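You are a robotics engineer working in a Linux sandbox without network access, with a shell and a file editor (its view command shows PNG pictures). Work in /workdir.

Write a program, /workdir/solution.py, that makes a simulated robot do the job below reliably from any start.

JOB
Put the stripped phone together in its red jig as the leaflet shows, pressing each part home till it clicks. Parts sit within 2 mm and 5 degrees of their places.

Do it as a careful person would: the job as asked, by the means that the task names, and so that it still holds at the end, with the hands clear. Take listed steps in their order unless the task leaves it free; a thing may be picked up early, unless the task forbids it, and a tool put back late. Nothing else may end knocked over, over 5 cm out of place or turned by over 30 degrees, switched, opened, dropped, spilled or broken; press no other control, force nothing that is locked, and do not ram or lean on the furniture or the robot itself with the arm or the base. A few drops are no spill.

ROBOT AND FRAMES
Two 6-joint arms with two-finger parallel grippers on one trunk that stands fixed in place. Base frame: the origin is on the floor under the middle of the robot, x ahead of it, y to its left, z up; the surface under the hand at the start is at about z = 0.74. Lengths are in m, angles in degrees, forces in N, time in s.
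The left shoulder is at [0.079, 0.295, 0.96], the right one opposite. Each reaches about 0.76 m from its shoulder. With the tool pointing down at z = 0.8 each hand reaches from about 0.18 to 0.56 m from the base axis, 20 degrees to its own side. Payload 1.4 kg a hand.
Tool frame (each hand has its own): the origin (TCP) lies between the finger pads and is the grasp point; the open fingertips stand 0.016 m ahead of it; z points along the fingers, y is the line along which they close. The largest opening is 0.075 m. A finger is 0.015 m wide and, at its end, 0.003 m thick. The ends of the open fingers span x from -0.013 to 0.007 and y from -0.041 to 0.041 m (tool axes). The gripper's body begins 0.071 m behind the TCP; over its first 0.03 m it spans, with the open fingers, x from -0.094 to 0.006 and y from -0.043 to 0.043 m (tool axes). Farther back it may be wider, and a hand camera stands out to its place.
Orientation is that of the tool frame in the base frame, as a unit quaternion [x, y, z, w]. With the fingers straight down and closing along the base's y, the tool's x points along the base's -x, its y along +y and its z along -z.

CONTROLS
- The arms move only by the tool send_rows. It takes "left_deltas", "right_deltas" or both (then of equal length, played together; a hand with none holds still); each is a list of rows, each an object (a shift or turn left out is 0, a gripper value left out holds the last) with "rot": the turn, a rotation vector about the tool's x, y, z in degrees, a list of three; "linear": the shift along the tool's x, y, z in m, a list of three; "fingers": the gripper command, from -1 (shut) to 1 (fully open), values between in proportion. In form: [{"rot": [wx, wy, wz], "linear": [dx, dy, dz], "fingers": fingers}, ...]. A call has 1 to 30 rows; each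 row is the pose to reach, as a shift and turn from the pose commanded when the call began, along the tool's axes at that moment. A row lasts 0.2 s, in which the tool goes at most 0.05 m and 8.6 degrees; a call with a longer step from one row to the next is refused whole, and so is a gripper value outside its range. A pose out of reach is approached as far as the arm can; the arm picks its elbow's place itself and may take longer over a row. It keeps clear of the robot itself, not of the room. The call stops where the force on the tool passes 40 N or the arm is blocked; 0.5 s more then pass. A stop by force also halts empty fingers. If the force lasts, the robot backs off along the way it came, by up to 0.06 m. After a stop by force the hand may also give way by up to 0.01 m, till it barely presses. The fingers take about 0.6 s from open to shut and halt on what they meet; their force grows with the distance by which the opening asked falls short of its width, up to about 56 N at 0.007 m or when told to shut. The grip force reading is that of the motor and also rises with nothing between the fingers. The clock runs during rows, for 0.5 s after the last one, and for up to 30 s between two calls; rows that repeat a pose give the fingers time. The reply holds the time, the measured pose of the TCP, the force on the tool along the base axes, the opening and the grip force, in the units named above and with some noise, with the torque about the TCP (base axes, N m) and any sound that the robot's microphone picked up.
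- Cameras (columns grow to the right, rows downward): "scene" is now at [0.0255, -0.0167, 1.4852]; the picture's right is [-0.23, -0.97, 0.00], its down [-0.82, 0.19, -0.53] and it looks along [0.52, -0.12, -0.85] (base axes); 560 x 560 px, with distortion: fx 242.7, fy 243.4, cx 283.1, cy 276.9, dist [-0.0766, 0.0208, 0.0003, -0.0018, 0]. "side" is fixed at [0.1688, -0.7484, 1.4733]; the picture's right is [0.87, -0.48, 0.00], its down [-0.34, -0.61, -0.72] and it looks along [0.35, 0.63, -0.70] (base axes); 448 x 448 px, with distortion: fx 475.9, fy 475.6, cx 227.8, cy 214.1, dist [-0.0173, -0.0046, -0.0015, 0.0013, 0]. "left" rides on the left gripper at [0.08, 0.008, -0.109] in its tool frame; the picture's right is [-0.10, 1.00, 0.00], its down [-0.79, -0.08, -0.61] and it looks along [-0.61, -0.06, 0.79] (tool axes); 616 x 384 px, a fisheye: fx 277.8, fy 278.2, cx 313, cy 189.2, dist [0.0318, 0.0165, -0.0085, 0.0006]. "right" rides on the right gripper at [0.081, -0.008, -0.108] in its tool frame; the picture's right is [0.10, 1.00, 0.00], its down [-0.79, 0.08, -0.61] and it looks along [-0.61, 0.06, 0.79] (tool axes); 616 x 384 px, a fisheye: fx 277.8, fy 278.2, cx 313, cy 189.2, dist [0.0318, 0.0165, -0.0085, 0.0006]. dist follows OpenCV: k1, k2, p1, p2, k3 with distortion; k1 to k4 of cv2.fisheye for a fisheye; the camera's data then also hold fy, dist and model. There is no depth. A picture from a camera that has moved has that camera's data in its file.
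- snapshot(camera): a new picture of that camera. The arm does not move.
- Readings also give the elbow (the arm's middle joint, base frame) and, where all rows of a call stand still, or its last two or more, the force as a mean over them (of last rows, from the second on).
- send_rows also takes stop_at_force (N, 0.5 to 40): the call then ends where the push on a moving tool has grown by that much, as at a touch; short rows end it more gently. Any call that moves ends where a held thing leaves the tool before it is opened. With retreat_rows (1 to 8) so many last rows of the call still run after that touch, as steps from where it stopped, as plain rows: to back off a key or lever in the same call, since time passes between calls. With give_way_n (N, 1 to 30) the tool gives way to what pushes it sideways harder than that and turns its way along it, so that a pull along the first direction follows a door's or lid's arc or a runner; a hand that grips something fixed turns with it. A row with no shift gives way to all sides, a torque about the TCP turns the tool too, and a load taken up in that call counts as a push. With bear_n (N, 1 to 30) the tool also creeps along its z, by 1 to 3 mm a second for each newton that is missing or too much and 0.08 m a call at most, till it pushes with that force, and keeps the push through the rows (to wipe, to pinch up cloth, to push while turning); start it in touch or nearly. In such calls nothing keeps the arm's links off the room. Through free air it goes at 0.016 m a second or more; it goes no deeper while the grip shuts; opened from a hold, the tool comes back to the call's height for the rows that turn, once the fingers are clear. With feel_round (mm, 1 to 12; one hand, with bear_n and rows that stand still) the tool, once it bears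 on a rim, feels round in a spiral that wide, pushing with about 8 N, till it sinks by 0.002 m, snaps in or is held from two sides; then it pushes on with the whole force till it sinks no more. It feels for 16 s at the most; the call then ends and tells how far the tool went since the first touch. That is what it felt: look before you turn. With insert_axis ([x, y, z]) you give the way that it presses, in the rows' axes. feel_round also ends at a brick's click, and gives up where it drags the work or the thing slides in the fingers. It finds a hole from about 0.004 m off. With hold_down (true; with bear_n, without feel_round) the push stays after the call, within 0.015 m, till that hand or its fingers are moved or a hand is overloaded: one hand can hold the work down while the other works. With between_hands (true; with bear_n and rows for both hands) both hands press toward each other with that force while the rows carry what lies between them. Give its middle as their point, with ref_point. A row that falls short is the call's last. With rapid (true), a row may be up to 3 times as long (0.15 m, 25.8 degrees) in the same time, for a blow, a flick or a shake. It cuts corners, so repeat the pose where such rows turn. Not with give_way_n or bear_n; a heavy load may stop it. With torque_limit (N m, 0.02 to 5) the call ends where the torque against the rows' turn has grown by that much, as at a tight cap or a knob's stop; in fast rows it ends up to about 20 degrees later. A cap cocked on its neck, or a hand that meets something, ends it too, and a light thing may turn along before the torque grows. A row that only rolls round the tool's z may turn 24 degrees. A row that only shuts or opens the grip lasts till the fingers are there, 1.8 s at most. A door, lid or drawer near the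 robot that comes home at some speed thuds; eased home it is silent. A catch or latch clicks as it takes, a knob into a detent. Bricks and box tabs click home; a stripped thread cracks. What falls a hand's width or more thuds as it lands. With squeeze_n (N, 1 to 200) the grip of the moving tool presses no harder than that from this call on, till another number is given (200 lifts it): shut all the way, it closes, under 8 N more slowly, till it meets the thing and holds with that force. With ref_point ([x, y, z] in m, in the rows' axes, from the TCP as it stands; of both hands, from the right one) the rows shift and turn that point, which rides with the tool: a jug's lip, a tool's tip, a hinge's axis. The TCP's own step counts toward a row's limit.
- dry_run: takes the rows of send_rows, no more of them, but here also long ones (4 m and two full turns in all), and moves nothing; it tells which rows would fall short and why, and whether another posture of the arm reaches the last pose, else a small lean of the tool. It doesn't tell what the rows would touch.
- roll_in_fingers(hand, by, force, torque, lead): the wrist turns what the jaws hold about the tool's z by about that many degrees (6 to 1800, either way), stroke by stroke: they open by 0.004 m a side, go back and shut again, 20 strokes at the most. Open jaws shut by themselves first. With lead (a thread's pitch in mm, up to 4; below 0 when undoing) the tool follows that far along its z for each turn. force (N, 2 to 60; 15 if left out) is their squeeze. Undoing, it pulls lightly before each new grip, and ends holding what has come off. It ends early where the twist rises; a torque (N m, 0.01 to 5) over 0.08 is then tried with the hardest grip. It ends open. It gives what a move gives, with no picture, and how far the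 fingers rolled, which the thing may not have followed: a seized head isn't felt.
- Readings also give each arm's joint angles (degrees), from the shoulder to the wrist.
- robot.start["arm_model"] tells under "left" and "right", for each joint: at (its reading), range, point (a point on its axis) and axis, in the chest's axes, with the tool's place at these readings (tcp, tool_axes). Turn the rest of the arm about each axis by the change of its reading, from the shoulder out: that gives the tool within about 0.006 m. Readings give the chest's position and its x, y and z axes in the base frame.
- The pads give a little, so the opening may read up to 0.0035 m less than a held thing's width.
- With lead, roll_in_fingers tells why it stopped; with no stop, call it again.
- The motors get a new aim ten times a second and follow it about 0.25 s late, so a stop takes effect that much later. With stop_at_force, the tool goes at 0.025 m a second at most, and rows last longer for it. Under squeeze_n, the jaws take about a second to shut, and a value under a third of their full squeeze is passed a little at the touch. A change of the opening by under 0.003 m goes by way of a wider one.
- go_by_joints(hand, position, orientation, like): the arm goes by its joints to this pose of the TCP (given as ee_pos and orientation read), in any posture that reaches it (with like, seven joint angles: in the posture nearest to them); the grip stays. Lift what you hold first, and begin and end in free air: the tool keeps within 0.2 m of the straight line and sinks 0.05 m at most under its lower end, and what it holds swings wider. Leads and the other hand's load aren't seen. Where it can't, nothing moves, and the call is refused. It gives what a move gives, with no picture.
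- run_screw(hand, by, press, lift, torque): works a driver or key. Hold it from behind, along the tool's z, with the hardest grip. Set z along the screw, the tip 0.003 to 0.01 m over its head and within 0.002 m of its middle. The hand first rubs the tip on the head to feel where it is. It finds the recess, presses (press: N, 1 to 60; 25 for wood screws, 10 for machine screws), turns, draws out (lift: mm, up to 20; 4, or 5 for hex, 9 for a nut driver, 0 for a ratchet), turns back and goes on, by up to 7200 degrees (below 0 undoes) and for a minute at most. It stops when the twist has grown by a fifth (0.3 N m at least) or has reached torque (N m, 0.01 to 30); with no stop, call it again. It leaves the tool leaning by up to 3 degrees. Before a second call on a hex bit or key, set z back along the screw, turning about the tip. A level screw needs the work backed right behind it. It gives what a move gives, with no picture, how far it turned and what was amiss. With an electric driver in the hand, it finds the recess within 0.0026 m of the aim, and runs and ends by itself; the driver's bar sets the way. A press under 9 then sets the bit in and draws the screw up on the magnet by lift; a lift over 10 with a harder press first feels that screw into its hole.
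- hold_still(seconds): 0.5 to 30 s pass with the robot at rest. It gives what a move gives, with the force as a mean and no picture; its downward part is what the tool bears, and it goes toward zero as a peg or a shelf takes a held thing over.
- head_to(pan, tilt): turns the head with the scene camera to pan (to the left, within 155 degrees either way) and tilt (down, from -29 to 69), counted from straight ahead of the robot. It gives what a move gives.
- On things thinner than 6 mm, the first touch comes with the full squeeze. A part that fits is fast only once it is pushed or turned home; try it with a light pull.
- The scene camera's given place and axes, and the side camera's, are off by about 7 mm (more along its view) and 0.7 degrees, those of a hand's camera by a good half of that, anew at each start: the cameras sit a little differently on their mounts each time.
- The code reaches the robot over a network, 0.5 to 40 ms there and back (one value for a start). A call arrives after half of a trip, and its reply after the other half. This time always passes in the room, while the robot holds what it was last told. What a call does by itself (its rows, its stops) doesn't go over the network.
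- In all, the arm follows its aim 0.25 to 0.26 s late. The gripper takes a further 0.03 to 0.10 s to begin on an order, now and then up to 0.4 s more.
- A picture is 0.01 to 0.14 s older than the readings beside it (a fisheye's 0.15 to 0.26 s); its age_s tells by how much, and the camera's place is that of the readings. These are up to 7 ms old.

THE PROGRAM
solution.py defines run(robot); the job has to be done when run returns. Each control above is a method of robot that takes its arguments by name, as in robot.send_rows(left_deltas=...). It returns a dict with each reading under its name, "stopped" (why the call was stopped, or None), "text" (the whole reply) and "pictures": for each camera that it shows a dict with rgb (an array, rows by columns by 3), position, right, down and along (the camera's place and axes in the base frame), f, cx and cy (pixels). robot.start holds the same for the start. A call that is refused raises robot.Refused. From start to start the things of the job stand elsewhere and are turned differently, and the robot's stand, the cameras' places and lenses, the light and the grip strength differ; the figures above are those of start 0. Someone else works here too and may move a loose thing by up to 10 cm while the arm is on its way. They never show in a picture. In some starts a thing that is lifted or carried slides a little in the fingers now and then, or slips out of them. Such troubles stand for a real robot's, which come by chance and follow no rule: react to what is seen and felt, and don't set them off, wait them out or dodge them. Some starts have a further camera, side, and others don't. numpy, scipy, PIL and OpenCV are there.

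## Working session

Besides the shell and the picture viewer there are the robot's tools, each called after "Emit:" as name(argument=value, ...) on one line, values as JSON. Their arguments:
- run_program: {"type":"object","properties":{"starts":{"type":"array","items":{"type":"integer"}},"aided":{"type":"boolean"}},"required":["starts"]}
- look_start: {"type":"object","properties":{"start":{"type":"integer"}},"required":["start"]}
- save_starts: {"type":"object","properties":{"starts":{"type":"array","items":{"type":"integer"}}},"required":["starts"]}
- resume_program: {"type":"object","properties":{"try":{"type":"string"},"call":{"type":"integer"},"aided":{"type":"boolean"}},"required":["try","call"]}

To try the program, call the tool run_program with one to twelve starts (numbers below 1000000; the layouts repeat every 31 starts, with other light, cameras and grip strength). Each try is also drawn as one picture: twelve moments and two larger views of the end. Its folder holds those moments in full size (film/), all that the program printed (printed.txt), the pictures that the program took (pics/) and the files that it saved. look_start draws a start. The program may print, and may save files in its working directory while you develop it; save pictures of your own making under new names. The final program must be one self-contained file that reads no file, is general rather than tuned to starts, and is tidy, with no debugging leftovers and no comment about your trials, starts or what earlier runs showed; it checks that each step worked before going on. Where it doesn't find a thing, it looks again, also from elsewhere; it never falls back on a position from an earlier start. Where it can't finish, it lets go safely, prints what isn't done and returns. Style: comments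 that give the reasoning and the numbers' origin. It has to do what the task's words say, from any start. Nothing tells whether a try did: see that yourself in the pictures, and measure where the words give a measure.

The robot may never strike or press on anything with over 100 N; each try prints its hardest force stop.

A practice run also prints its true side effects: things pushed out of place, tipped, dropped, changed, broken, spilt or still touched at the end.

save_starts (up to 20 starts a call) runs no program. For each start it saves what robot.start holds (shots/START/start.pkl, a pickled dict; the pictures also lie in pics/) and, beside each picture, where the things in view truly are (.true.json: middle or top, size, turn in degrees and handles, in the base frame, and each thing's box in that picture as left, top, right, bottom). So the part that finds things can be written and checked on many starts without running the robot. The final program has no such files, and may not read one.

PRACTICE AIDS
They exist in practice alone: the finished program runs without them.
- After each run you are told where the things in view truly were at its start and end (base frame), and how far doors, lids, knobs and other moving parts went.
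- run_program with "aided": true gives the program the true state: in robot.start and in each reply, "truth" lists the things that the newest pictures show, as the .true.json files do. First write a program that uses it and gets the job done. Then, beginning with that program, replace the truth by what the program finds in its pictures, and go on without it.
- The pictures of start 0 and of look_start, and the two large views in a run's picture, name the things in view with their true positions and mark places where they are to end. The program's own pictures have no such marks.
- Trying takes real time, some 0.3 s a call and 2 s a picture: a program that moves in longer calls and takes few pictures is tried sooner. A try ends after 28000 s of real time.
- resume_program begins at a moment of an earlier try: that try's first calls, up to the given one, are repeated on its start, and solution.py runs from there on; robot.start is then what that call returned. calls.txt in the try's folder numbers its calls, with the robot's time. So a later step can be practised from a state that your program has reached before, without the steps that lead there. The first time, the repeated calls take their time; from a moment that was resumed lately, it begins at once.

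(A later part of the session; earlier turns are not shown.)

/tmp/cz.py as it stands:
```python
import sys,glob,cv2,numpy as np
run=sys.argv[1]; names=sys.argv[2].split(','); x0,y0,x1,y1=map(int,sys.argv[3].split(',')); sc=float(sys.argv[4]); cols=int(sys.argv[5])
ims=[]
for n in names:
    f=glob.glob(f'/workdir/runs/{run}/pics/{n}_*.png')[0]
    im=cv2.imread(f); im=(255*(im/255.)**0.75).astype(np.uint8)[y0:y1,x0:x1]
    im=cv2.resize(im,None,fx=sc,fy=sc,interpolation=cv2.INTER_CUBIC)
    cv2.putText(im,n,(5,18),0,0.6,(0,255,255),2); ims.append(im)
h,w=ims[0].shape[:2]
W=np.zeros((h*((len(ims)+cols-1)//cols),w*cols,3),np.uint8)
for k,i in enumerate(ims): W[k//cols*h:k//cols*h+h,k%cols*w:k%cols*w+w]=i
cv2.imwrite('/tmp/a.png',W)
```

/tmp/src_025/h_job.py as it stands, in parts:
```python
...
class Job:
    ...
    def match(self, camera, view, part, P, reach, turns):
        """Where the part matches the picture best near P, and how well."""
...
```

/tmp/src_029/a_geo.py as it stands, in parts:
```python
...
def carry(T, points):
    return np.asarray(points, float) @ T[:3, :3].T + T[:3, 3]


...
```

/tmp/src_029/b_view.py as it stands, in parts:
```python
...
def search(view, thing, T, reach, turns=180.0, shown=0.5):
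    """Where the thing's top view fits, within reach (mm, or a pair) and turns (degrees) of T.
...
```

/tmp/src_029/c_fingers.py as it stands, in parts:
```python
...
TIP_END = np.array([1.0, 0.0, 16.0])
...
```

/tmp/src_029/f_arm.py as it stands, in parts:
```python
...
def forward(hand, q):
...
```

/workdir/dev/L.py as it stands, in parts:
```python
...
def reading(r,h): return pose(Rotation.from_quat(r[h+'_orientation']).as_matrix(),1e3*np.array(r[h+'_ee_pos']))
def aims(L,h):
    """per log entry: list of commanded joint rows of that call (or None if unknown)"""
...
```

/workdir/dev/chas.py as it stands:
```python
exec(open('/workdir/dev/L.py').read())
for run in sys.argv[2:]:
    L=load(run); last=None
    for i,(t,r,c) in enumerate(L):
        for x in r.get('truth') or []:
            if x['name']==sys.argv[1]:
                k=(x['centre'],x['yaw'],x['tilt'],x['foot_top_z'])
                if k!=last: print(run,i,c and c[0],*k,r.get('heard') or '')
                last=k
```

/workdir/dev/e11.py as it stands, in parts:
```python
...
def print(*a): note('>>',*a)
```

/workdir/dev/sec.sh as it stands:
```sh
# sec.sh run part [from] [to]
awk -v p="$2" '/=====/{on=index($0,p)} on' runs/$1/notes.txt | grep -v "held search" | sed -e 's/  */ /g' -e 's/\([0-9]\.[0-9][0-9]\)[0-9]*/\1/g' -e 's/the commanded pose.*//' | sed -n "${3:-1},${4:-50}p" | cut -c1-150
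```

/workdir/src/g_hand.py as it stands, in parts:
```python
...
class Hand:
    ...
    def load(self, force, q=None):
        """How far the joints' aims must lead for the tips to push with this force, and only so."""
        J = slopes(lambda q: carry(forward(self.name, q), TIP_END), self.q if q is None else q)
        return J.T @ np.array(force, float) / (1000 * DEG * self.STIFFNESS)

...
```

```bash
cd /workdir; cp dev/final_v1.py solution.py; sh dev/sec.sh 030_start79 shield 1 120; python3 dev/chas.py "bare chassis" 030_start79
```

```text
 ===== ['copper shield'] 160 417.8 3
 pull by -80 40 -10
 look 164 left ['small rest'] innov [-0.89 0.81 -1.05]
 handle Grip(90, 0, 0) 25.7
 pulled [ 7.87 13.19 0.54] [ 0.8 -0.7 -0.3] 25.7
 look 172 left ['small rest'] innov [ 0.33 -0.97 0.9 ]
 rest at [ 9.33 12.82 0.73]
 stage copper shield [513.13 43.41 753. ] -79.84 None
 relay left Grip(90, 16, 0)
 look 174 left ['small rest', 'jig'] innov [-0.47 -0.08 -0.78]
 locate copper shield 0.68 [ 0. -0.5 0. ]
 fit [-0.04 -0.68 -0.39] 13.0 tilt [0. 0.07] TRUTH abs [520. 52.] yaw -79.0 tilt 0 z [13. 15.]
 pick miss [ 1.58 0.71 -0.44 0.03 0.2 0.04] [-0.6 -0.4 0. ]
 pick miss [ 0.76 0.33 0.1 -0.06 -0.16 0.03] [ 1.2 -0.1 1.1]
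 pick miss [ 0.37 0.48 -0.1 -0.05 -0.28 0.03] [ 1.1 -1.3 -0.6]
 closed 17.0 17.0 [ 0.56 0.29 0.36 -0.04 -0.39 0.03]
 spot [370. -75.] -90.0 78.57
 stage copper shield [370.18 -77.09 740. ] -90.00 Grip(90, 24, 0)
 look 183 right ['small rest'] innov [ 0.63 -0.41 -0.91]
 locate copper shield 0.71 [-1.5 0. 0. ]
 fit [-1.56 -0.75 -0.53] 0.0 tilt [0. 0.3] TRUTH abs [377. -71.] yaw -88.0 tilt 0 z [0. 2.]
 pick miss [ 0.74 1.56 -0.62 0.12 0.14 -0.15] [-0.3 0.1 6.4]
 pick miss [-1.16 1.16 0.41 0.05 0.01 0.11] [ 0.4 -1.2 5.8]
 pick miss [-1.16 1.16 0.41 0.05 0.01 0.11] [ 0.4 -1.2 5.8]
 closed 17.2 15.9 [-1.27 1.25 0.43 0.16 0. 0.08]
 in hand [ 0. 0.65 -0.21 -0.11 -0.03 0.2 ] 17.2
 look 188 right ['jig'] innov [ 0.29 0.4 -0.08]
 miss [-1.48 -0.17 6.63 -0.25 -0.02 0.23] [-1.8 -1. 0.5] TRUTH [-1.4 -0.7 0. ] tilt 0 z [17. 20.]
 miss [ 0.41 1.36 6.01 0.33 -0.09 -0.01] [-1.3 0. 0.8] 
 miss [-0.71 1.52 6.52 0.22 0.02 0.01] [ 0.5 -0.5 0.7] 
 miss [ 0.75 -0.76 3.36 -0.01 0.01 0.11] [-2.3 -0.7 1.4] 
 miss [0.31 1.16 5.83 0.11 0.15 0.02] [1.2 0.9 1.5] 
 miss [ 0.07 0.19 2.91 0.33 -0.23 0.08] [ 0.4 -0.2 2.6] 
 miss [ 0.5 -0.06 4.3 0.22 0.16 -0.09] [-0.1 0.5 1.3] TRUTH [ 0.6 -0.7 0. ] tilt 0 z [15. 17.]
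 in hand [ 0.06 -1.87 -0.33 0.27 0. 0.06] 17.2
 look 196 right ['jig'] innov [-0.91 0.26 -0.63]
 miss [ 0.53 -2.86 4.22 0.54 0.3 -0.2 ] [2. 0.6 0.8] TRUTH [ 0.6 -0.7 0. ] tilt 0 z [15. 17.]
 miss [-0.36 0.92 6.13 -0.03 0.17 -0.03] [ 0.5 -0.2 0.7] 
 miss [ 1.4 -0.16 5.65 0.22 -0.17 -0.07] [ 0.1 -0.4 0.3] 
 miss [-0.71 0.19 5.09 0.09 0.04 -0.04] [ 0.3 -0.6 1.4] 
 in hand [ 0.09 0.68 -0.18 -0.1 -0.03 0.36] 17.2
 look 201 right ['jig'] innov [ 0.2 -0.25 -0.03]
 miss [-0.09 3.03 4.67 -0.24 0.08 0.3 ] [ 1.8 0.7 -0.3] TRUTH [-0.4 3.3 0. ] tilt 0 z [15. 17.]
 miss [-0.83 0.37 3.56 0.02 -0.02 0.17] [-2.1 -1.6 1.3] 
 miss [-0.31 0.28 6.06 0.02 0.13 -0.04] [ 1.1 -0.3 1.1] 
 miss [-0.1 1.77 6.42 0.12 0.08 0.3 ] [-0.3 0.8 0.8] 
 miss [ 0.18 -0.02 5.36 0.02 0.1 0.18] [ 1.3 -0.2 0.5] 
 in hand [ 0.06 0.79 -0.27 -0.08 -0.02 0.33] 17.2
 look 207 right ['jig'] innov [ 0.17 0.39 -0.04]
 miss [0.02 0.78 6.22 0.17 0.11 0.11] [-1.5 -0.7 0.6] TRUTH [-0.4 0.3 0. ] tilt 0 z [17. 19.]
 opened [-0.17 0.88 6.33 0.17 0.11 0.11]
 look 211 right ['jig'] innov [-0.78 -0.53 -0.21]
 locate copper shield 0.65 [-0.5 1.5 -0. ]
 fit [-0.56 1.4 1.2 ] 13.8 tilt [0. 0.06] TRUTH [-0.4 0.3 0. ] tilt 0 z [14. 16.]
 lies [-0.54 2.18 1.31]
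 [212 send_rows] ['heard: snap']
 touch [ 0.1 -1.2 -1.47] [-0.2 -0.5 3.3] lean 9
 HOME? ['snap'] TRUTH [-0.4 0.3 8. ] tilt 1 z [13. 15.]
030_start79 0 None [0.578, -0.14, 0.75] -90.0 0 [0.748, 0.752] 
```

```bash
cd /workdir; cat > /tmp/tw.py <<'E'
import glob,re,numpy as np,collections
rows=[]
for f in sorted(glob.glob('/workdir/runs/0[12]*/notes.txt')+glob.glob('/workdir/runs/03*/notes.txt')):
    part=None; before=None; touch=[]; lies=None
    for l in open(f):
        if '=====' in l: part=re.search(r"=====\s*\[?'?([a-z ]+)",l); part=part and part.group(1).strip(); before=None
        m=re.search(r'TRUTH \[([^\]]*)\] tilt (\S+)',l)
        if m:
            v=np.array(m.group(1).split(),float)
            if 'HOME?' in l:
                if 'snap' in l: rows.append((f.split('/')[-2],part,before,v,touch[-3:]))
                touch=[]
            elif ' fit ' in l: before=v
        if l.strip().startswith(('touch','press')): touch.append(re.sub(r'\s+',' ',l.strip()))
print(len(rows))
by=collections.defaultdict(list)
for r,p,b,v,t in rows:
    if b is None: continue
    d=(v[2]-b[2]+180)%360-180
    by[p].append(d)
    if abs(d)>=3 and p!='vibration motor': print(r,p,b,v,t)
for p,d in by.items(): print(p,len(d),np.round(np.std(d),2),np.max(np.abs(d)),collections.Counter(np.abs(d).astype(int).tolist()))
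E
python3 /tmp/tw.py; ls runs | cut -d_ -f1 | uniq -c | tr '\n' ' '
```

```text
469
022_start4 main board [0.2 0.1 3. ] [-0.8  0.1 -1. ] []
030_start79 copper shield [-0.4  0.3  0. ] [-0.4  0.3  8. ] ['touch [ 0.1 -1.2 -1.47] [-0.2 -0.5 3.3] lean 9']
macro camera 47 0.28 1.0 Counter({0: 43, 1: 4})
main camera 47 0.29 1.0 Counter({0: 43, 1: 4})
main board 45 0.62 4.0 Counter({0: 42, 1: 2, 4: 1})
copper shield 32 1.44 8.0 Counter({0: 27, 1: 4, 8: 1})
loudspeaker 38 0.16 1.0 Counter({0: 37, 1: 1})
charging board 37 0.0 0.0 Counter({0: 37})
vibration motor 36 0.0 0.0 Counter({0: 36})
battery 34 0.0 0.0 Counter({0: 34})
flex strip 29 0.0 0.0 Counter({0: 29})
board cover 29 0.0 0.0 Counter({0: 29})
inner frame 30 0.18 1.0 Counter({0: 29, 1: 1})
back panel 29 0.18 1.0 Counter({0: 28, 1: 1})
lens bezel 27 0.0 0.0 Counter({0: 27})
      1 003       1 004       1 005       1 006       1 007       1 008       1 009       2 010       1 011       1 012       1 013       1 014       2 015       2 016       2 017       2 018       4 019       4 020       8 021      10 022      10 023       1 024      10 025      10 026       4 027       6 028      12 029       1 030 
```

```bash
cd /workdir; grep -h -A400 "===== \['copper" runs/02[2-8]*/notes.txt | grep "HOME?" | head -0; cat > /tmp/sh.py <<'E'
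import glob,re
for f in sorted(glob.glob('/workdir/runs/02[1-8]*/notes.txt')):
    on=False; out=[]; n=0
    for l in open(f):
        if '=====' in l: on='shield' in l
        if on and re.match(r'\s*(HOME|touch|lies|press)',l): out.append(re.sub(r'\s+',' ',re.sub(r'(\d\.\d)\d+',r'\1',l.strip())))
        if on and 'in hand' in l: out.append('ih%s'%re.search(r'\[\s*(\S+)\s+(\S+)',l).group(2))
    if out and len(out)<25: print(f.split('/')[-2],' | '.join(out)[:330])
E
python3 /tmp/sh.py; ls runs/030_start79/pics | tail -22 | grep png | tr '\n' ' '
```

```text
022_start1 ih0.45 | ih0.32 | ih0.16 | lies [-0.0 -0.0 -0.4] | touch [-0.3 -0.2 -0.5] [-2.5 -1.6 2.4] lean 0 | HOME? ['snap'] TRUTH [-1.1 0.3 0. ] tilt 0 z [13. 15.]
022_start17 ih-1.96 | ih-1.85 | lies [-0.2 0.8 -0.5] | touch [-0.5 -0.2 -2.2] [-3.5 -0.7 2.6] lean 9 | HOME? ['snap'] TRUTH [-1.1 0.3 -1. ] tilt 0 z [13. 15.]
022_start2 ih0.04 | ih0.12 | lies [-0.2 -0.1 -0.5] | touch [ 0.5 0.4 -1.2] [4.5 2.2 4.2] lean 0 | HOME? ['snap'] TRUTH [-1.1 0.3 0. ] tilt 0 z [13. 15.]
022_start20 ih-2.05 | ih-1.97 | lies [0.0 0.6 0.2] | touch [-0.3 -0.5 -1.9] [ 2.4 -0.3 4.3] lean 4 | HOME? ['snap'] TRUTH [-1.1 0.3 1. ] tilt 0 z [13. 15.]
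022_start25 ih-2.43 | ih-2.37 | lies [-0.6 0.6 1.0] | touch [ 0.6 -0.2 -2.4] [ 0.2 -0.3 3.6] lean 11 | HOME? ['snap'] TRUTH [-1.1 0.3 -1. ] tilt 0 z [13. 15.]
022_start3 ih-0.42 | ih-0.36 | lies [ 0.1 0.2 -0.1] | touch [-0.0 -0.7 -2.2] [0.8 0.9 2.4] lean 0 | HOME? ['snap'] TRUTH [-1.1 0.3 0. ] tilt 0 z [13. 15.]
022_start4 ih0.73 | ih0.16 | HOME? ['snap'] TRUTH [-1.1 0.3 0. ] tilt 0 z [13. 15.]
022_start5 ih-0.86 | ih-0.91 | lies [0.0 0.9 0.0] | touch [-0.1 -0.5 -2.1] [-0.6 -0.1 3.6] lean 9 | HOME? ['snap'] TRUTH [-1.1 0.3 0. ] tilt 0 z [13. 15.]
022_start6 ih-0.85 | ih-0.71 | lies [ 0.1 0.7 -0.4] | touch [-0.5 -0.2 -1.6] [2.9 1.4 5.3] lean 0 | HOME? ['snap'] TRUTH [-1.1 0.3 0. ] tilt 0 z [13. 15.]
023_start1 ih-2.39 | ih-2.25 | lies [-0.3 0.7 0.7] | touch [ 0.2 -0.6 -1.6] [-2.7 -2.1 1.9] lean 0 | HOME? ['snap'] TRUTH [-0.4 0.3 1. ] tilt 0 z [13. 15.]
023_start16 ih-0.8 | ih-0.74 | lies [-0.6 1.2 2.1] | touch [ 0.2 -0.5 -2.1] [-3. -1.2 2.8] lean 0 | HOME? ['snap', 'pop', 'snap'] TRUTH [-0.4 0.3 1. ] tilt 0 z [13. 15.]
023_start17 ih-2.53 | HOME? ['snap'] TRUTH [-0.4 0.3 0. ] tilt 0 z [13. 15.]
023_start20 ih-1.38 | ih-1.44 | lies [-0.5 0.8 -0.6] | touch [-0.4 -1.1 -1.6] [-2.1 -1. 2.2] lean 4 | HOME? ['snap'] TRUTH [-0.4 0.3 -1. ] tilt 0 z [13. 15.]
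023_start26 ih-1.38 | ih-1.42 | ih-1.19 | ih-1.35 | lies [-0.3 3.0 0.3] | ih0.58 | ih0.45 | lies [0.0 1.1 0.1] | touch [-0.4 0.1 -1.6] [-2.6 -2.4 2.5] lean 5 | HOME? ['snap'] TRUTH [-0.4 0.3 0. ] tilt 0 z [13. 15.]
023_start3 ih-0.27 | ih-1.18 | ih-1.2 | lies [-0.5 0.4 -0.3] | touch [ 0.9 -1.0 -2.0] [2.9 0.8 4.5] lean 0 | HOME? ['snap'] TRUTH [-0.4 0.3 0. ] tilt 0 z [13. 15.]
023_start4 ih0.01 | ih0.08 | HOME? ['snap', 'pop', 'snap'] TRUTH [-0.4 0.3 0. ] tilt 0 z [13. 15.]
023_start6 ih-1.3 | ih-1.38 | lies [-0.8 1.0 1.1] | touch [-0.6 -0.3 -1.3] [-0.8 -0.1 3.3] lean 0 | HOME? ['snap'] TRUTH [-0.4 0.3 0. ] tilt 0 z [13. 15.]
025_start0 ih-0.49 | ih-1.69 | lies [0.5 0.7 1.5] | touch [ 1.0 0.4 -1.3] [ 1. -0.1 4.1] lean 0 | HOME? ['snap'] TRUTH [-0.4 0.3 0. ] tilt 0 z [13. 15.]
025_start12 ih-0.13 | ih-0.06 | ih-0.05 | lies [-0.6 0.0 0.5 ] | touch [ 1.2 1.0 -1.1] [2.7 1.2 4.8] lean 0 | HOME? ['snap'] TRUTH [-0.4 0.3 0. ] tilt 0 z [13. 15.]
025_start19 ih-0.06 | ih-0.1 | ih-0.05 | lies [-0.3 0.2 0.3] | touch [-0.2 0.1 -0.4] [ 0.4 -0.2 2.8] lean 0 | HOME? ['snap'] TRUTH [-0.4 0.3 0. ] tilt 0 z [13. 15.]
025_start2 ih0.09 | HOME? ['snap'] TRUTH [-0.4 0.3 0. ] tilt 0 z [13. 15.]
025_start24 ih1.13 | ih1.25 | lies [ 0.2 -1.5 0.7] | touch [ 1.2 0.3 -0.9] [ 0.2 -0.6 3.7] lean 0 | HOME? ['snap'] TRUTH [-0.4 0.3 0. ] tilt 0 z [13. 15.]
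025_start28 ih-0. | ih-0.03 | lies [ 2.5 -0.2 -2.2 ] | touch [-0.3 -1.6 -2.1] [-2. -1.8 2.2] lean 0 | press 4 [-0.5 -1.1 -2.2] [1.6 0.9 4.4] | press 6 [-1.4 -0.3 -3.4] [-4.2 -1.5 7.3] | lies [ 3.5 -0.4 0.4] | lies [3.7 1.8 1.1] | HOME? ['snap'] TRUTH [1.3 0.4 1. ] tilt 2 z [15. 18.]
025_start4 ih-2.97 | ih-3.03 | lies [0.3 2.9 0.3] | ih0.03 | lies [-0.8 -0.1 -0.2] | touch [ 0.5 0.5 -1.1] [-2.5 -1.6 3.8] lean 0 | HOME? ['snap'] TRUTH [-0.4 0.3 0. ] tilt 0 z [13. 15.]
025_start9 ih0.4 | ih3.14 | ih3.06 | lies [-0.1 1.4 1.2] | touch [ 0.5 0.3 -1.0] [1.8 0.3 2.8] lean 0 | press 4 [ 0.1 0.3 -2.1 ] [2.2 0.1 5.6] | press 6 [-0.1 0.5 -2.6 ] [4.9 0.2 9.1] | lies [ 0.2 -3.8 -0.0] | ih-0.13 | lies [0.1 0.7 1.1] | touch [-0.9 0.0 -1.7] [-2.6 -1.4 2.6] lean 0 | HOME? ['snap'] TRUTH [-0.4 0.3 -1. ] tilt 0 z [13. 15
026_start33 ih0.01 | ih0.04 | lies [ 1.8 0.2 -0.8 ] | touch [-1.3 -0.2 -1.7] [-2.5 -1. 2.6] lean 0 | press 4 [-0.9 0.2 -2.7] [2. 2.2 4.6] | press 6 [-1.3 0.4 -3.4] [3.9 2.9 9. ] | lies [ 2.7 -0.6 0.4] | lies [ 2.5 -1.6 -0.2] | ih0.07 | ih0.06 | ih0.01 | lies [-0.8 0.0 0.3] | touch [-0.6 1.1 -2.0] [-4.3 -2.6 2.1] lean 0 | HOME? ['snap'] TRUT
026_start37 ih0.53 | ih-0.95 | ih0.85 | ih-0.77 | ih0.01 | HOME? ['snap', 'pop', 'snap'] TRUTH [-0.4 0.3 0. ] tilt 0 z [13. 15.]
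026_start38 ih1.55 | ih3.19 | ih0.8 | ih1.37 | lies [ 0.0 0.3 -0.1] | touch [-0.0 -1.3 -2.1] [3. 0.9 3.8] lean 0 | HOME? ['snap'] TRUTH [-0.4 0.3 0. ] tilt 0 z [13. 15.]
026_start40 ih-0.28 | ih-1.29 | lies [-0.1 1.1 -0.3] | touch [-0.0 0.5 -1.3] [1.9 0.9 2.4] lean 0 | HOME? ['snap'] TRUTH [-0.4 0.3 0. ] tilt 0 z [13. 15.]
026_start43 ih-0.06 | ih0.06 | lies [-1.2 0.5 -0.6] | touch [ 1.7 1.6 -0.7] [1.5 1.1 4. ] lean 0 | HOME? ['snap'] TRUTH [-0.4 0.3 0. ] tilt 0 z [13. 15.]
026_start46 ih0.02 | ih0.07 | ih-0. | lies [-0.7 -0.0 0.4] | touch [-0.8 0.4 -1.4] [-0.3 -1. 4. ] lean 0 | HOME? ['snap'] TRUTH [-0.4 0.3 0. ] tilt 0 z [13. 15.]
026_start56 ih1.29 | ih-1.65 | ih1.55 | HOME? ['snap'] TRUTH [-0.4 0.3 0. ] tilt 0 z [13. 15.]
026_start58 ih0.3 | ih-1.08 | lies [-0.3 0.6 0.6] | touch [-0.1 0.2 -0.3] [-1.1 -1.2 3.6] lean 0 | HOME? ['snap'] TRUTH [-0.4 0.3 0. ] tilt 0 z [13. 15.]
026_start61 ih-0.04 | ih-0.03 | ih-0.04 | lies [-0.8 -0.2 -0.9] | touch [-0.5 -0.0 -1.6] [-3. -1.5 3.4] lean 0 | HOME? ['snap', 'pop', 'snap'] TRUTH [-0.4 0.3 0. ] tilt 0 z [13. 15.]
027_start2 ih0.07 | ih0.13 | HOME? ['snap'] TRUTH [-0.4 0.3 0. ] tilt 0 z [13. 15.]
027_start33 ih-0.01 | ih0.01 | lies [ 1.7 -0.5 -1.2] | touch [-0.1 0.2 -1.7 ] [-0.9 -1. 0.6] lean 0 | HOME? ['snap'] TRUTH [-0.4 0.3 0. ] tilt 0 z [13. 15.]
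183_right.png 188_right.png 196_left.png 205_left.png 207_left.png 217_right.png 222_right.png 231_right.png 236_right.png 243_right.png 247_right.png 
```

```bash
cd /workdir; cat src/b_view.py | head -330
```

```text
# ---------------------------------------------------------------- pictures

class View:
    """One picture and its lens."""
    ray_tables = {}

    def __init__(self, picture):
        self.rgb = cv2.GaussianBlur(picture["rgb"].astype(np.float32), (0, 0), 0.5)
        self.focal = np.array([picture["f"], picture.get("fy", picture["f"])])
        self.centre = np.array([picture["cx"], picture["cy"]])
        self.dist = list(picture.get("dist", [0.0] * 5))
        self.fisheye = picture.get("model") == "fisheye"
        u, _, v = np.linalg.svd(np.c_[picture["right"], picture["down"], picture["along"]])
        self.told = pose(u @ v, 1000 * np.array(picture["position"]))
        self.grey = np.full(3, 140.0)
        self.free = np.ones(self.rgb.shape[:2], np.float32)
        if self.fisheye:
            # The lens goes dark beyond about 65 degrees from its axis.
            self.free[self.rays()[..., 2] < np.cos(63 * DEG)] = 0

    def project(self, P):
        k = self.dist
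        if self.fisheye:
            r = np.hypot(P[..., 0], P[..., 1]) + 1e-9
            t = np.minimum(np.arctan2(r, P[..., 2]), 1.5)
            xy = P[..., :2] * (t * np.polyval(k[::-1] + [1], t * t) / r)[..., None]
        else:
            a, b = (P[..., i] / np.maximum(P[..., 2], 1.0) for i in (0, 1))
            r2 = np.minimum(a * a + b * b, 4.0)
            s = 1 + r2 * (k[0] + r2 * (k[1] + r2 * k[4]))
            xy = np.stack([a * s + 2 * k[2] * a * b + k[3] * (r2 + 2 * a * a),
                           b * s + 2 * k[3] * a * b + k[2] * (r2 + 2 * b * b)], -1)
        return xy * self.focal + self.centre

    def rays(self):
        """Unit ray of each pixel of a fisheye."""
        key = (*self.focal, *self.centre, *self.dist)
        if key not in View.ray_tables:
            h, w = self.rgb.shape[:2]
            xy = (np.dstack(np.meshgrid(np.arange(w), np.arange(h))) - self.centre) / self.focal
            t = d = norm(xy, axis=-1) + 1e-9
            for _ in range(10):
                t = d / np.polyval(self.dist[::-1] + [1], t * t)
            View.ray_tables[key] = np.dstack([xy * (np.sin(t) / d)[..., None], np.cos(t)])
        return View.ray_tables[key]

    def sample(self, uv):
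        """Colours at a two-dimensional array of pixels, and which of them are in sight."""
        u, v = uv[..., 0].astype(np.float32), uv[..., 1].astype(np.float32)
        return (cv2.remap(self.rgb, u, v, cv2.INTER_LINEAR),
                cv2.remap(self.free, u, v, cv2.INTER_LINEAR) > 0.99)

    def from_above(self, T, half, pitch):
        """The plane z = 0 of frame T (in the camera's frame) as a map with rows along y."""
        n = 2 * int(half / pitch) + 1
        x, y = np.meshgrid(*[(np.arange(2 * n) - n + 0.5) * pitch / 2] * 2)
        colour, free = self.sample(self.project(carry(T, np.dstack([x, y, 0 * x]))))
        return (cv2.resize(colour, (n, n), interpolation=cv2.INTER_AREA),
                free.reshape(n, 2, n, 2).all((1, 3)))

    def cover(self, points, margin=0):
        """The pixels that a convex body (camera's frame) covers."""
        cover = np.zeros(self.free.shape, np.uint8)
        ring = np.round(16 * self.project(along_edges(silhouette(points), 8))).astype(np.int32)
        cv2.fillPoly(cover, [ring], 1, shift=4)
        cv2.polylines(cover, [ring], True, 1, 2 * margin, shift=4)
        return cover > 0

    def hide(self, points, margin):
        self.free = self.free * ~self.cover(points, margin)


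def silhouette(points):
    """The corners, in order, on the outline of a convex body as seen from the origin."""
    mid = points.mean(0) / norm(points.mean(0))
    across = np.cross(mid, np.eye(3)[np.argmin(abs(mid))])
    plane = points @ np.c_[across, np.cross(mid, across)] / np.maximum(points @ mid, 1.0)[:, None]
    return points[cv2.convexHull(plane.astype(np.float32), returnPoints=False)[:, 0]]


def along_edges(corners, n):
    t = np.arange(n)[None, :, None] / n
    return (corners[:, None] * (1 - t) + np.roll(corners, -1, 0)[:, None] * t).reshape(-1, 3)


def outside_by(rays, points):
    """Angle by which each ray misses a convex body; the nearest edge's normal and distance."""
    a = silhouette(points)
    edge = np.roll(a, -1, 0) - a
    n = np.cross(a, edge)
    size = norm(n, axis=1) + 1e-12
    n /= (size * -np.sign(np.sum(n @ a.mean(0))))[:, None]
    miss = rays @ n.T
    k = miss.argmax(-1)
    depth = size[k] / (norm(np.cross(rays, edge[k]), axis=-1) + 1e-9)
    return np.take_along_axis(miss, k[..., None], -1)[..., 0], n[k], depth


class Match:
    """Compares a picture with convex faces that are painted one over the other.

    Light, gloss and background are hardly known, so the picture is cut into small tiles, and
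    within each tile every face may take nearly whatever colour suits best. What counts then is
    where the blurred borders between the faces lie.
    """
    TILE = 10

    def __init__(self, view, faces, T, blur):
        self.faces, self.blur = faces, blur / view.focal[0]
        rings = [along_edges(silhouette(carry(T, f)), 8 + int(np.ptp(f) / 2)) for f in faces]
        uv = view.project(np.vstack(rings))
        h, w = view.free.shape
        uv = uv[(uv > 0).all(1) & (uv < (w - 1, h - 1)).all(1)].astype(int)
        uv = uv[view.free[uv[:, 1], uv[:, 0]] > 0]
        corner = np.unique(uv // self.TILE, axis=0) * self.TILE
        # The tiles overlap, so that a border near a tile's rim still has both its sides.
        v, u = np.mgrid[-2:self.TILE + 2, -2:self.TILE + 2].reshape(2, -1)
        u, v = np.clip(corner[:, :1] + u, 0, w - 1), np.clip(corner[:, 1:] + v, 0, h - 1)
        self.rays, self.colour = view.rays()[v, u], view.rgb[v, u].astype(float)
        near = np.min([abs(outside_by(self.rays, carry(T, f))[0]) for f in faces], 0)
        self.use = view.free[v, u] * (near < (2 * blur + 1.5) / view.focal[0])

    def compare(self, T, usual, trust):
        """Residuals, their slopes for a step of T, and each face's area and colour in each tile.

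        The background comes first, then the faces. Their usual colours count like so many
        pixels as trust says.
        """
        cover, slope = np.zeros(self.use.shape), np.zeros(self.use.shape + (6,))
        covers, changes = [cover], []
        for face in self.faces[::-1]:
            miss, n, depth = outside_by(self.rays, carry(T, face))
            own = ndtr(-miss / self.blur)
            rate = np.exp(-0.5 * (miss / self.blur) ** 2) / (2.507 * self.blur * depth)
            lever = (self.rays * depth[..., None] - T[:3, 3]) @ T[:3, :3]
            n = n @ T[:3, :3]
            moved = rate[..., None] * np.concatenate([n, np.cross(lever, n) * DEG], -1)
            slope = np.where((own > cover)[..., None], moved, slope)
            cover = np.maximum(own, cover)
            covers.append(cover)
            changes.append(slope)
        use = self.use[..., None]
        share = np.diff(np.stack(covers + [np.ones_like(cover)], -1), axis=-1)[..., ::-1] * use
        across = share.transpose(0, 2, 1)
        solve = np.linalg.solve(across @ share + np.diag(trust), across)
        rest = self.colour * use - share @ usual
        colours = usual + solve @ rest
        J = np.einsum("tpkd,tkc->tpcd", np.stack(changes[::-1], 2), np.diff(colours, axis=1),
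                      optimize=True).reshape(self.use.shape + (18,)) * use
        J = (J - share @ (solve @ J)).reshape(self.use.shape + (3, 6))
        return self.colour * use - share @ colours, J, share.sum(1), colours


def fit_faces(view, faces, paints, T0, spread, blurs=(2.0, 1.3, 0.9)):
    """Pose of the faces in the camera's frame, near T0 within the given spreads, and its spreads.

    Paints are in per cent of the bench's grey; None stands for a face of unknown colour.
    """
    prior = np.diag(1 / np.square(spread))
    paints = [None] + list(paints)
    trust = np.array([0.02 if paint is None else 1.5 for paint in paints])
    usual = told = np.array([paint or (70, 70, 70) for paint in paints]) * view.grey / 100
    T, H = T0, prior
    for blur in blurs:
        match = Match(view, faces, T, blur)
        for _ in range(5 if match.use.any() else 0):
            r, J, area, colours = match.compare(T, usual, trust)
            usual = (np.einsum("tk,tkc->kc", area, colours) + 10 * told) / (area.sum(0) + 10)[:, None]
            # A tile weighs by how well it fits; its errors go together over some 24 numbers.
            noise = np.sqrt(24 * (np.square(r).sum((1, 2)) / (3 * match.use.sum(1) + 1) + 6))
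            J = (J / noise[:, None, None, None]).reshape(-1, 6)
            H = J.T @ J + prior
            x = np.linalg.solve(H, J.T @ (r / noise[:, None, None]).ravel() - prior @ unstep(inv(T0) @ T))
            T = T @ step(x)
            if norm(x[:3]) < 0.03 * blur and norm(x[3:]) < 0.1 * blur:
                break
    return T, np.sqrt(np.diag(np.linalg.inv(H)))


def vivid(colour):
    """Colours, given as shares of the bench's grey, with their tint stressed and black lifted."""
    mean = colour.mean(-1, keepdims=True)
    return (mean + 2 * (colour - mean) + 0.1).astype(np.float32)


def search(view, thing, T, reach, turns=180.0, shown=0.5):
    """Where the thing's top view fits, within reach (mm, or a pair) and turns (degrees) of T.

    Yields poses (camera's frame), the best first, each with a score from 0 to 1 for colours and
    edges together. This falls off where less of the thing is in sight than the share shown.
    """
    half = np.max(reach)
    pitch = max(0.5, thing.radius / (12 if thing.upset else 40), half / 150) / (1 if turns else 2)
    top = T @ pose(p=(0, 0, thing.top))
    eye = inv(top)[:3, 3]
    slant = np.clip(eye[:2] / eye[2], -3, 3)
    n = int((thing.radius + abs(slant).max() * thing.height) / pitch) + 3
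    colour, free = view.from_above(top, half + (n + 1) * pitch, pitch)
    soft = cv2.GaussianBlur(np.log(colour / view.grey + 0.25), (0, 0), 0.8)
    gx, gy = (cv2.Sobel(soft, -1, *d) / 8 for d in ((1, 0), (0, 1)))
    free = cv2.erode(free.astype(np.float32), np.ones((3, 3)))
    # Edge directions with their angle doubled, so that it doesn't matter which side is lighter.
    edge = np.square(gx + 1j * gy).sum(-1) * free / ((gx * gx + gy * gy).sum(-1) + 0.002)
    edge = np.dstack([edge.real, edge.imag])
    colour = colour / view.grey
    if thing.glossy:
        # Seen from straight above, it mirrors the lamps, which adds white to its paint.
        colour -= np.maximum(colour.min(-1, keepdims=True) - min(thing.pieces[0].paint) / 100, 0)
    colour = vivid(colour) * free[..., None]
    power = np.square(colour).sum(-1)
    blur = max(0.5, 1.1 * norm(eye) / view.focal[0] / pitch)

    def correlate(image, kernel):
        return cv2.matchTemplate(image.astype(np.float32), kernel.astype(np.float32), cv2.TM_CCORR)
    turns, best, best_yaw = min(turns, thing.symmetry / 2), 0.0, 0.0
    count = int(np.ceil(turns * DEG * thing.radius / pitch / 1.5))
    for yaw in np.linspace(-turns, turns, 2 * count + 1):
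        label, lines = np.zeros((2 * n + 1, 2 * n + 1), np.uint8), np.zeros((2 * n + 1, 2 * n + 1), complex)
        A = flat(0, 0, -thing.top, yaw) @ thing.attitude
        pieces = thing.pieces if A[:3, 2] @ eye > 0 else thing.back
        paints = vivid(np.array([(0, 0, 0)] + [piece.paint or (0, 0, 0) for piece in pieces]) / 100)
        painted = np.array([False] + [piece.paint is not None for piece in pieces])
        for k, piece in enumerate(pieces):
            body = carry(A, at_height(piece.outline, piece.high, piece.low))
            body = ((body[:, :2] - slant * body[:, 2:]) / pitch + n).astype(np.float32)
            # On the side that faces the camera, the clearest edge is at the foot.
            ring = cv2.convexHull(body)[:, 0]
            face = ring if thing.on_edge else body[:len(piece.outline)]
            cv2.fillPoly(label, [np.round(16 * face).astype(np.int32)], k + 1, shift=4)
            for a, b in zip(ring, np.roll(ring, -1, 0)):
                u, v = np.round(np.linspace(a, b, int(norm(b - a)) + 2)).astype(int).T
                lines[v, u] = -(complex(*(b - a)) / (norm(b - a) + 1e-9)) ** 2
        known = cv2.GaussianBlur(1.0 * painted[label], (0, 0), blur) + 1e-6
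        model = cv2.GaussianBlur(paints[label] * painted[label, None], (0, 0), blur) / known[..., None]
        # Small pieces count nearly like large ones; where unknown colours bleed in, little counts.
        weight = known ** 4 * painted[label] / np.sqrt(np.bincount(label.ravel())[label] + 20)
        own = weight * np.square(model).sum(-1)
        both, full = correlate(colour, model * weight[..., None]), np.maximum(correlate(free, own), 1e-6)
        # The hand's shadow takes up to half of the light.
        shade = np.clip(both / full, 0.45, 1.4)
        misfit = (correlate(power, weight) / full - 2 * shade * both / full) / shade ** 2 + 1
        edges = correlate(edge, np.dstack([lines.real, lines.imag]))
        # What is hidden doesn't count, unless it is most of the thing.
        edges = edges / np.maximum(correlate(free, abs(lines)), 0.8 * shown * abs(lines).sum())
        score = (np.exp(-0.5 * np.maximum(misfit, 0) / 0.35 ** 2) * np.maximum(edges, 0)
                 * np.minimum(full / (shown * own.sum()), 1))
        best, best_yaw = np.maximum(score, best), np.where(score > best, yaw, best_yaw)
    xy = (np.indices(best.shape)[::-1].reshape(2, -1).T - len(best) // 2) * pitch
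    best = best.ravel() * (abs(xy) <= reach).all(1)
    while True:
        k = best.argmax()
        yield T @ flat(*xy[k], 0, best_yaw.flat[k]) if best[k] else T, float(best[k])
        best[norm(xy - xy[k], axis=1) < 0.7 * thing.radius + 3] = 0


def unexpected(view, scene):
    """Which pixels don't show what they should; the scene is a list of things with their poses, bottom up.

    Each face is expected in the colour that most of it has. Sides and holes may have any colour.
    """
    label, known = np.zeros(view.free.shape, np.int32), [True]
    for thing, T in scene:
        for face, paint in zip(thing.faces, thing.paints):
            label[view.cover(carry(T, face))] = len(known)
            known.append(paint is not None)
    # Lightness and two tints, scaled so that 1 is more than gloss, grain and soft shadows make.
    seen = np.log(cv2.blur(view.rgb, (2, 2)) + 15) @ np.float32([[1, 12, 0], [1, -12, -12], [1, 0, 12]])
    usual = np.float32([median(seen[..., c], (label + 1) * (view.free > 0), 1 + np.arange(len(known)))
                        for c in range(3)]).T[label]
    # The light changes slowly over the picture.
    usual += cv2.medianBlur(np.uint8(np.clip(128 + 32 * (seen - usual), 0, 255)), 81) / np.float32(32) - 4
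    # Borders may be 2 pixels off, and a side's colour spreads as far.
    near = np.ones((5, 5))
    odd = np.maximum(seen - cv2.dilate(usual, near), cv2.erode(usual, near) - seen).max(-1) > 1
    return cv2.medianBlur(np.uint8(odd * view.free * cv2.erode(np.float32(known)[label], near)), 3)
```

```bash
cd /workdir; python3 /tmp/cz.py 030_start79 222,231,236,243,247 240,110,370,220 4.5 3; cp /tmp/a.png /tmp/b.png; python3 -c "
from PIL import Image
im=Image.open('/workdir/runs/030_start79/film.png'); print(im.size)"; ls runs/030_start79/film
```

```text
(1280, 1000)
00_0s.png
01_48s.png
02_81s.png
03_105s.png
04_138s.png
05_164s.png
06_207s.png
07_247s.png
08_315s.png
09_383s.png
10_477s.png
11_553s.png
```

View /tmp/b.png

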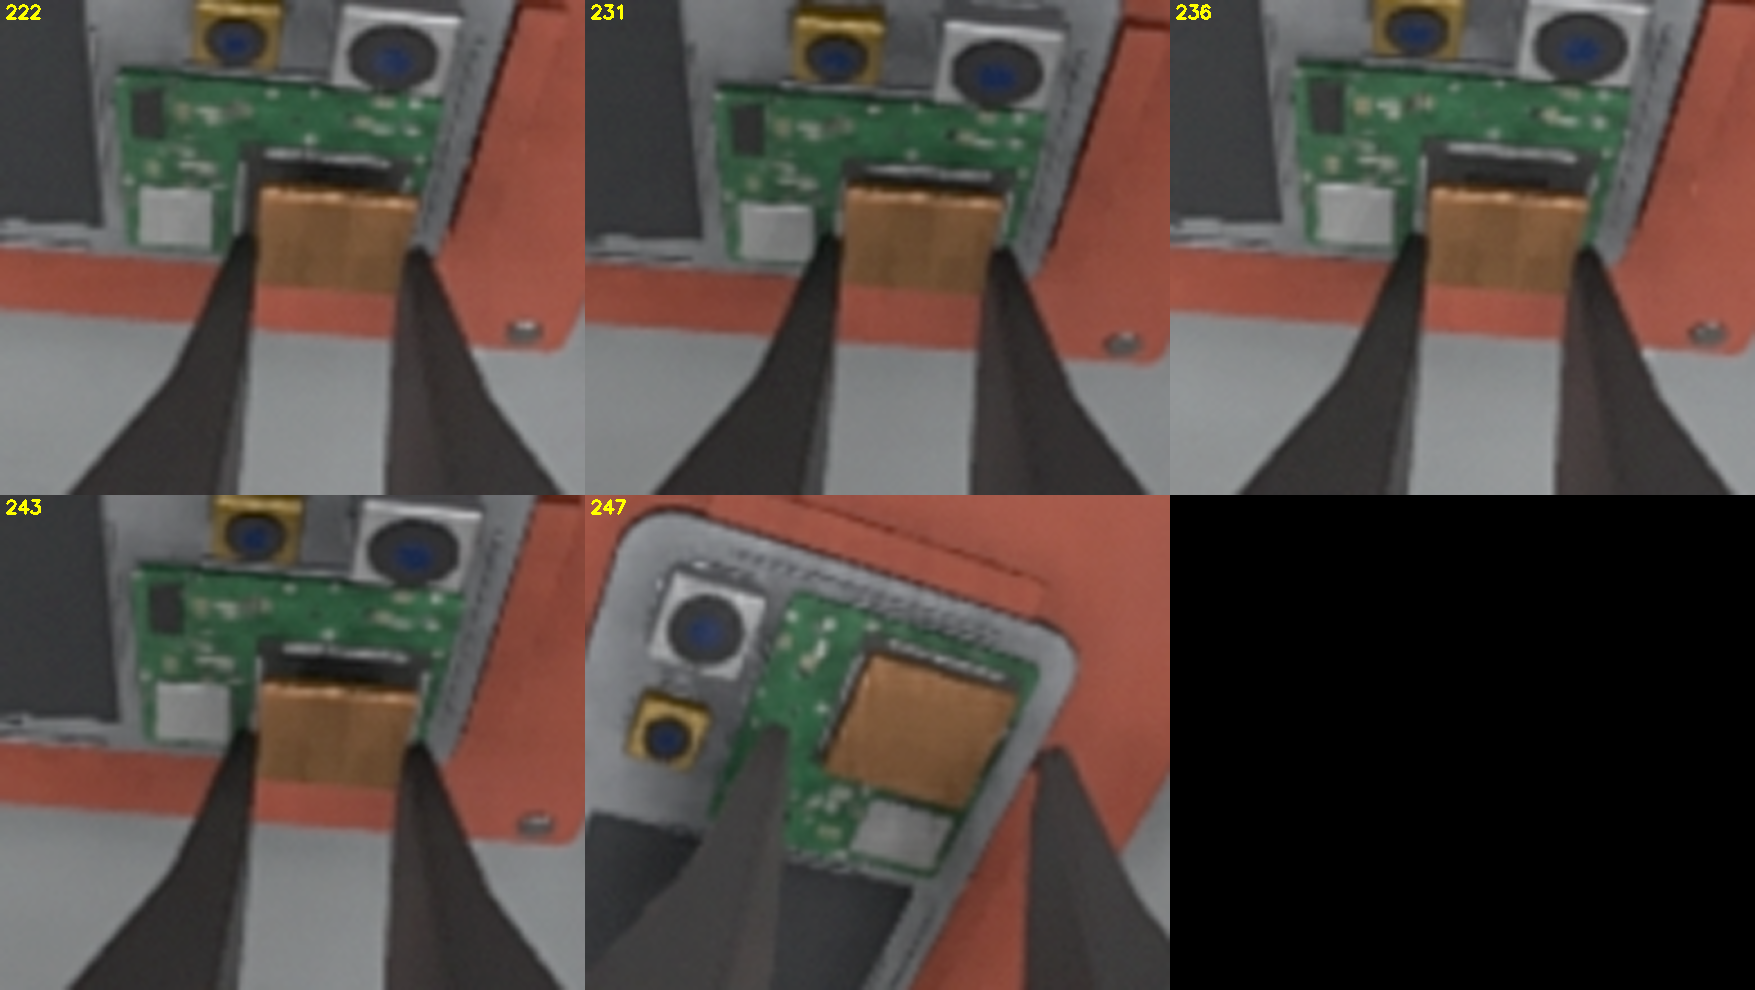

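```bash
cd /workdir; export OMP_NUM_THREADS=1 OPENBLAS_NUM_THREADS=1; python3 dev/chas.py "copper shield" 030_start79 | tail -12; cat src/c_fingers.py | head -40; python3 - <<'E'
import pickle
L=pickle.load(open('/workdir/runs/030_start79/log.pkl','rb'))
for i in (211,212,213,214):
    print(i,L[i][2][0],L[i][1]['right_ee_pos'],L[i][1]['right_joint angles'],L[i][1]['right_force'],L[i][1].get('heard'),L[i][1]['clock'])
print([t for t in L[214][1]['truth'] if 'shield' in t['name']])
E
grep -h "closed" runs/02[2-8]*/notes.txt | awk '{printf "%.0f ",$2}' | tr ' ' '\n' | sort -n | uniq -c | tr '\n' ';'
```

```text
030_start79 194 send_rows [0.589, -0.09, 0.756] -90.0 0 [0.755, 0.757] 
030_start79 197 send_rows [0.593, -0.089, 0.758] -90.0 1 [0.757, 0.759] 
030_start79 198 send_rows [0.592, -0.091, 0.758] -90.0 0 [0.757, 0.759] 
030_start79 199 send_rows [0.593, -0.089, 0.758] -90.0 0 [0.757, 0.759] 
030_start79 200 send_rows [0.593, -0.089, 0.756] -90.0 0 [0.755, 0.757] 
030_start79 202 send_rows [0.59, -0.088, 0.756] -90.0 0 [0.755, 0.757] 
030_start79 203 send_rows [0.59, -0.089, 0.759] -90.0 0 [0.758, 0.76] 
030_start79 204 send_rows [0.592, -0.089, 0.759] -90.0 0 [0.758, 0.76] 
030_start79 205 send_rows [0.59, -0.089, 0.758] -90.0 0 [0.757, 0.759] 
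030_start79 208 send_rows [0.59, -0.089, 0.755] -90.0 0 [0.754, 0.756] 
030_start79 212 send_rows [0.59, -0.089, 0.754] -82.0 1 [0.753, 0.756] snap
030_start79 213 send_rows [0.59, -0.089, 0.754] -82.0 1 [0.753, 0.755] 
# ---------------------------------------------------------------- the gripper in its camera

# Sections of a finger in the tool's frame, measured from its outline in the hand camera:
# (z, x of the camera's side, x of the far side, thickness).
TIP = [(16.0, 6.2, -4.3, 2.7), (-4.0, 6.7, -24.0, 6.0)]
SHANK = [(-4.0, 6.7, -24.0, 6.0), (-40.0, 7.0, -61.0, 20.0), (-58.0, 7.0, -75.0, 23.0)]
TIP_END = np.array([1.0, 0.0, 16.0])
# What comes lowest when the hand leans far: the fingers' flanks, the body (from the task sheet, and
# 15 mm more for the wrist's sag), and the camera, which is allowed 28 mm all round.
BULK = np.array([(x, y, z) for y in range(-60, 61, 5) for x, z in (
    (-40, -20), (-61, -40), (-84, -58), (-108, -71), (-120, -86), (-130, -101), (108, -95), (108, -120))])


def fingers(sections, opening):
    return [np.array([(x, side * (opening / 2 + 0.28 + t), z)
                      for z, near, far, thick in sections for x in (near, far) for t in (0, thick)])
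            for side in (-1, 1)]


def hide_gripper(view, tool, opening):
    for body, margin in ((TIP, 2), (SHANK, 3)):
        for finger in fingers(body, opening):
            view.hide(carry(tool, finger), margin)
    for width, z in ((opening + 50, -62), (110, -69)):
        view.hide(carry(tool, at_height(outline(101, width, x=-43), z, -90)), 3)


def find_fingertips(view, tool, opening):
    """The tool's frame in the camera's, from the dark open fingertips; None if they don't show."""
    light = np.log(view.rgb.sum(-1) + 30)
    tips = fingers(TIP, opening)
    corners = np.array([(6.2, side * (opening / 2 + 1.5), 16.0) for side in (-1, 1)])
    seen = []
    for tip, corner in zip(tips, corners):
        # The mount's error moves a tip by up to 25 pixels.
        u, v = np.round(view.project(carry(tool, corner))).astype(int)
        shape = 1.0 * (outside_by(view.rays()[v - 8:v + 19, u - 16:u + 17], carry(tool, tip))[0] > 0)
        score = cv2.matchTemplate(light[v - 38:v + 49, u - 46:u + 47], shape.astype(np.float32),
                                  cv2.TM_CCOEFF_NORMED)
        _, best, _, (du, dv) = cv2.minMaxLoc(score)
211 snapshot [0.5883, -0.0811, 0.7869] [17.8, 69.3, 0.0, 42.0, 55.8, 89.1, 89.1] [0.4, -0.1, -0.1] None 543.7
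212 send_rows [0.5893, -0.0808, 0.7838] [17.8, 69.9, 0.0, 41.4, 55.7, 89.1, 89.3] [0.5, 0.9, 0.1] snap 548.5
213 send_rows [0.5913, -0.0813, 0.7779] [17.8, 70.8, 0.0, 41.0, 55.1, 89.5, 89.3] [-0.2, -0.5, 3.3] None 551.5
214 send_rows [0.5904, -0.0821, 0.7998] [17.8, 68.9, 0.0, 39.7, 58.2, 89.4, 89.3] [-1.1, -0.9, -1.6] None 552.6
[{'name': 'copper shield', 'centre': [0.59, -0.089, 0.754], 'size': [0.018, 0.02, 0.002], 'yaw': -82.0, 'tilt': 1, 'foot_top_z': [0.753, 0.755]}]
     10 0;      6 3;     16 4;     13 5;      8 6;     42 7;    133 8;     77 9;     11 10;    107 11;     22 12;     13 13;     24 14;      7 15;     14 16;    209 17;     49 18;     54 19;      4 20;      2 24;      6 25;      8 26;      4 27;      3 28;     59 29;      1 30;      1 31;     18 33;      7 34;     69 35;     39 36;      2 37;      2 39;      1 41;      3 42;      1 43;      1 44;      5 46;     42 47;     10 48;      1 49;      1 50;      1 52;      9 54;     35 55;      1 56;      2 57;     72 61;     21 62;      1 65;      1 70;      3 71;
```

```bash
cd /workdir; export OMP_NUM_THREADS=1 OPENBLAS_NUM_THREADS=1; python3 - <<'E'
exec(open('/workdir/dev/L.py').read())
L=load('030_start79'); A=aims(L,'right')
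for i in range(207,215):
    t,r,c=L[i]
    print(i,c[0],'tip',carry(reading(r,'right'),TIP_END),'open',r['right_grip_width'],r['clock'],r.get('heard'))
    if c[0]=='send_rows': print('    aims z',np.array([carry(forward('right',q),TIP_END)[2] for q in A[i][1]]),'x',np.array([carry(forward('right',q),TIP_END)[0] for q in A[i][1]]), c[1]['right_deltas'][0].get('fingers'))
print(L[212][1]['text'])
E
grep -B3 -A3 "heard: snap" runs/02[2-8]*/notes.txt | grep -A1 "heard: snap" | grep -c touch;  grep -A1 "heard: snap" runs/02[2-8]*/notes.txt | grep -v "heard\|^--" | awk '{print $2}' | sort | uniq -c
```

```text
207 snapshot tip [596.36 -78.42 769.82] open 0.0172 535.7 None
208 send_rows tip [596.46 -78.22 769.92] open 0.0253 537.0 None
    aims z [768.81 768.81] x [595.83 595.83] -0.33333333333333337
209 send_rows tip [597.08 -78.19 790.54] open 0.0253 538.0 None
    aims z [808.2 808.2] x [601.65 601.65] None
210 send_rows tip [591.28 -78.81 771.32] open 0.0303 543.7 None
    aims z [808.2  808.22 808.26 808.31 808.39 808.5  808.64 808.83 809.06 809.32 809.59 809.88 810.14 810.37 810.54 810.66 810.69 810.69 784.49 779.75 775.02 770.3  765.59 760.89 760.89] x [601.65 601.46 600.9  600.03 598.97 597.86 596.84 596.06 595.62 595.57 595.88 596.47 597.2  597.95 598.59 599.01 599.15 599.15 592.26 591.53 590.76 589.94 589.08 588.17 588.17] -0.19999999999999996
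211 snapshot tip [591.28 -78.81 771.32] open 0.0303 543.7 None
212 send_rows tip [592.29 -78.51 768.22] open 0.0005 548.5 snap
    aims z [760.89 792.94 818.27 830.91 811.17 784.86 780.11 775.37 770.64 765.92 761.21 761.21] x [588.17 598.05 604.12 606.61 601.98 595.23 594.53 593.78 592.99 592.16 591.28 591.28] -1.0
213 send_rows tip [594.39 -79.09 762.33] open 0.0004 551.5 None
    aims z [803.8  803.8  777.47 772.73 767.99 763.25 758.53 753.82 750.5  746.65 742.85 742.85] x [602.82 602.82 595.69 594.94 594.13 593.29 592.4  591.47 589.34 586.82 584.27 584.27] None
214 send_rows tip [593.5  -79.89 784.23] open 0.0005 552.6 None
    aims z [771.69 800.55 800.55] x [591.92 599.56 599.56] None
clock: 548.5
left_ee_pos: [0.3319, 0.336, 0.8398]
left_orientation: [-0.015, 1.0, -0.002, -0.003]
left_force: [-0.1, -0.3, -0.8]
left_moment: [0.01, 0.04, 0.02]
left_grip_width: 0.0318
left_grasp_force: 0.0
left_joint angles: [-6.8, 18.5, 0.0, 116.4, 45.5, 89.9, -5.1]
left_elbow: [0.1604, 0.3105, 1.2126]
right_ee_pos: [0.5893, -0.0808, 0.7838]
right_orientation: [0.58, 0.807, 0.095, 0.06]
right_force: [0.5, 0.9, 0.1]
right_moment: [0.02, 0.01, 0.03]
right_grip_width: 0.0005
right_grasp_force: 0.0
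right_joint angles: [17.8, 69.9, 0.0, 41.4, 55.7, 89.1, 89.3]
right_elbow: [0.3156, -0.217, 1.0522]
right joints allow a turn about the tool's z of: [20.0, -20.0]
chest position: [0.0002, 0.0, 0.9599]
chest axes: [[1.0, 0.0, 0.0], [0.0, 1.0, 0.0], [0.0, 0.0, 1.0]]
head pan, tilt: [-11.8, 52.0]
heard: snap
409
      2 >>
      1 [380
      1 closed
     11 opened
      1 pick
     54 press
      1 stage
    409 touch
```

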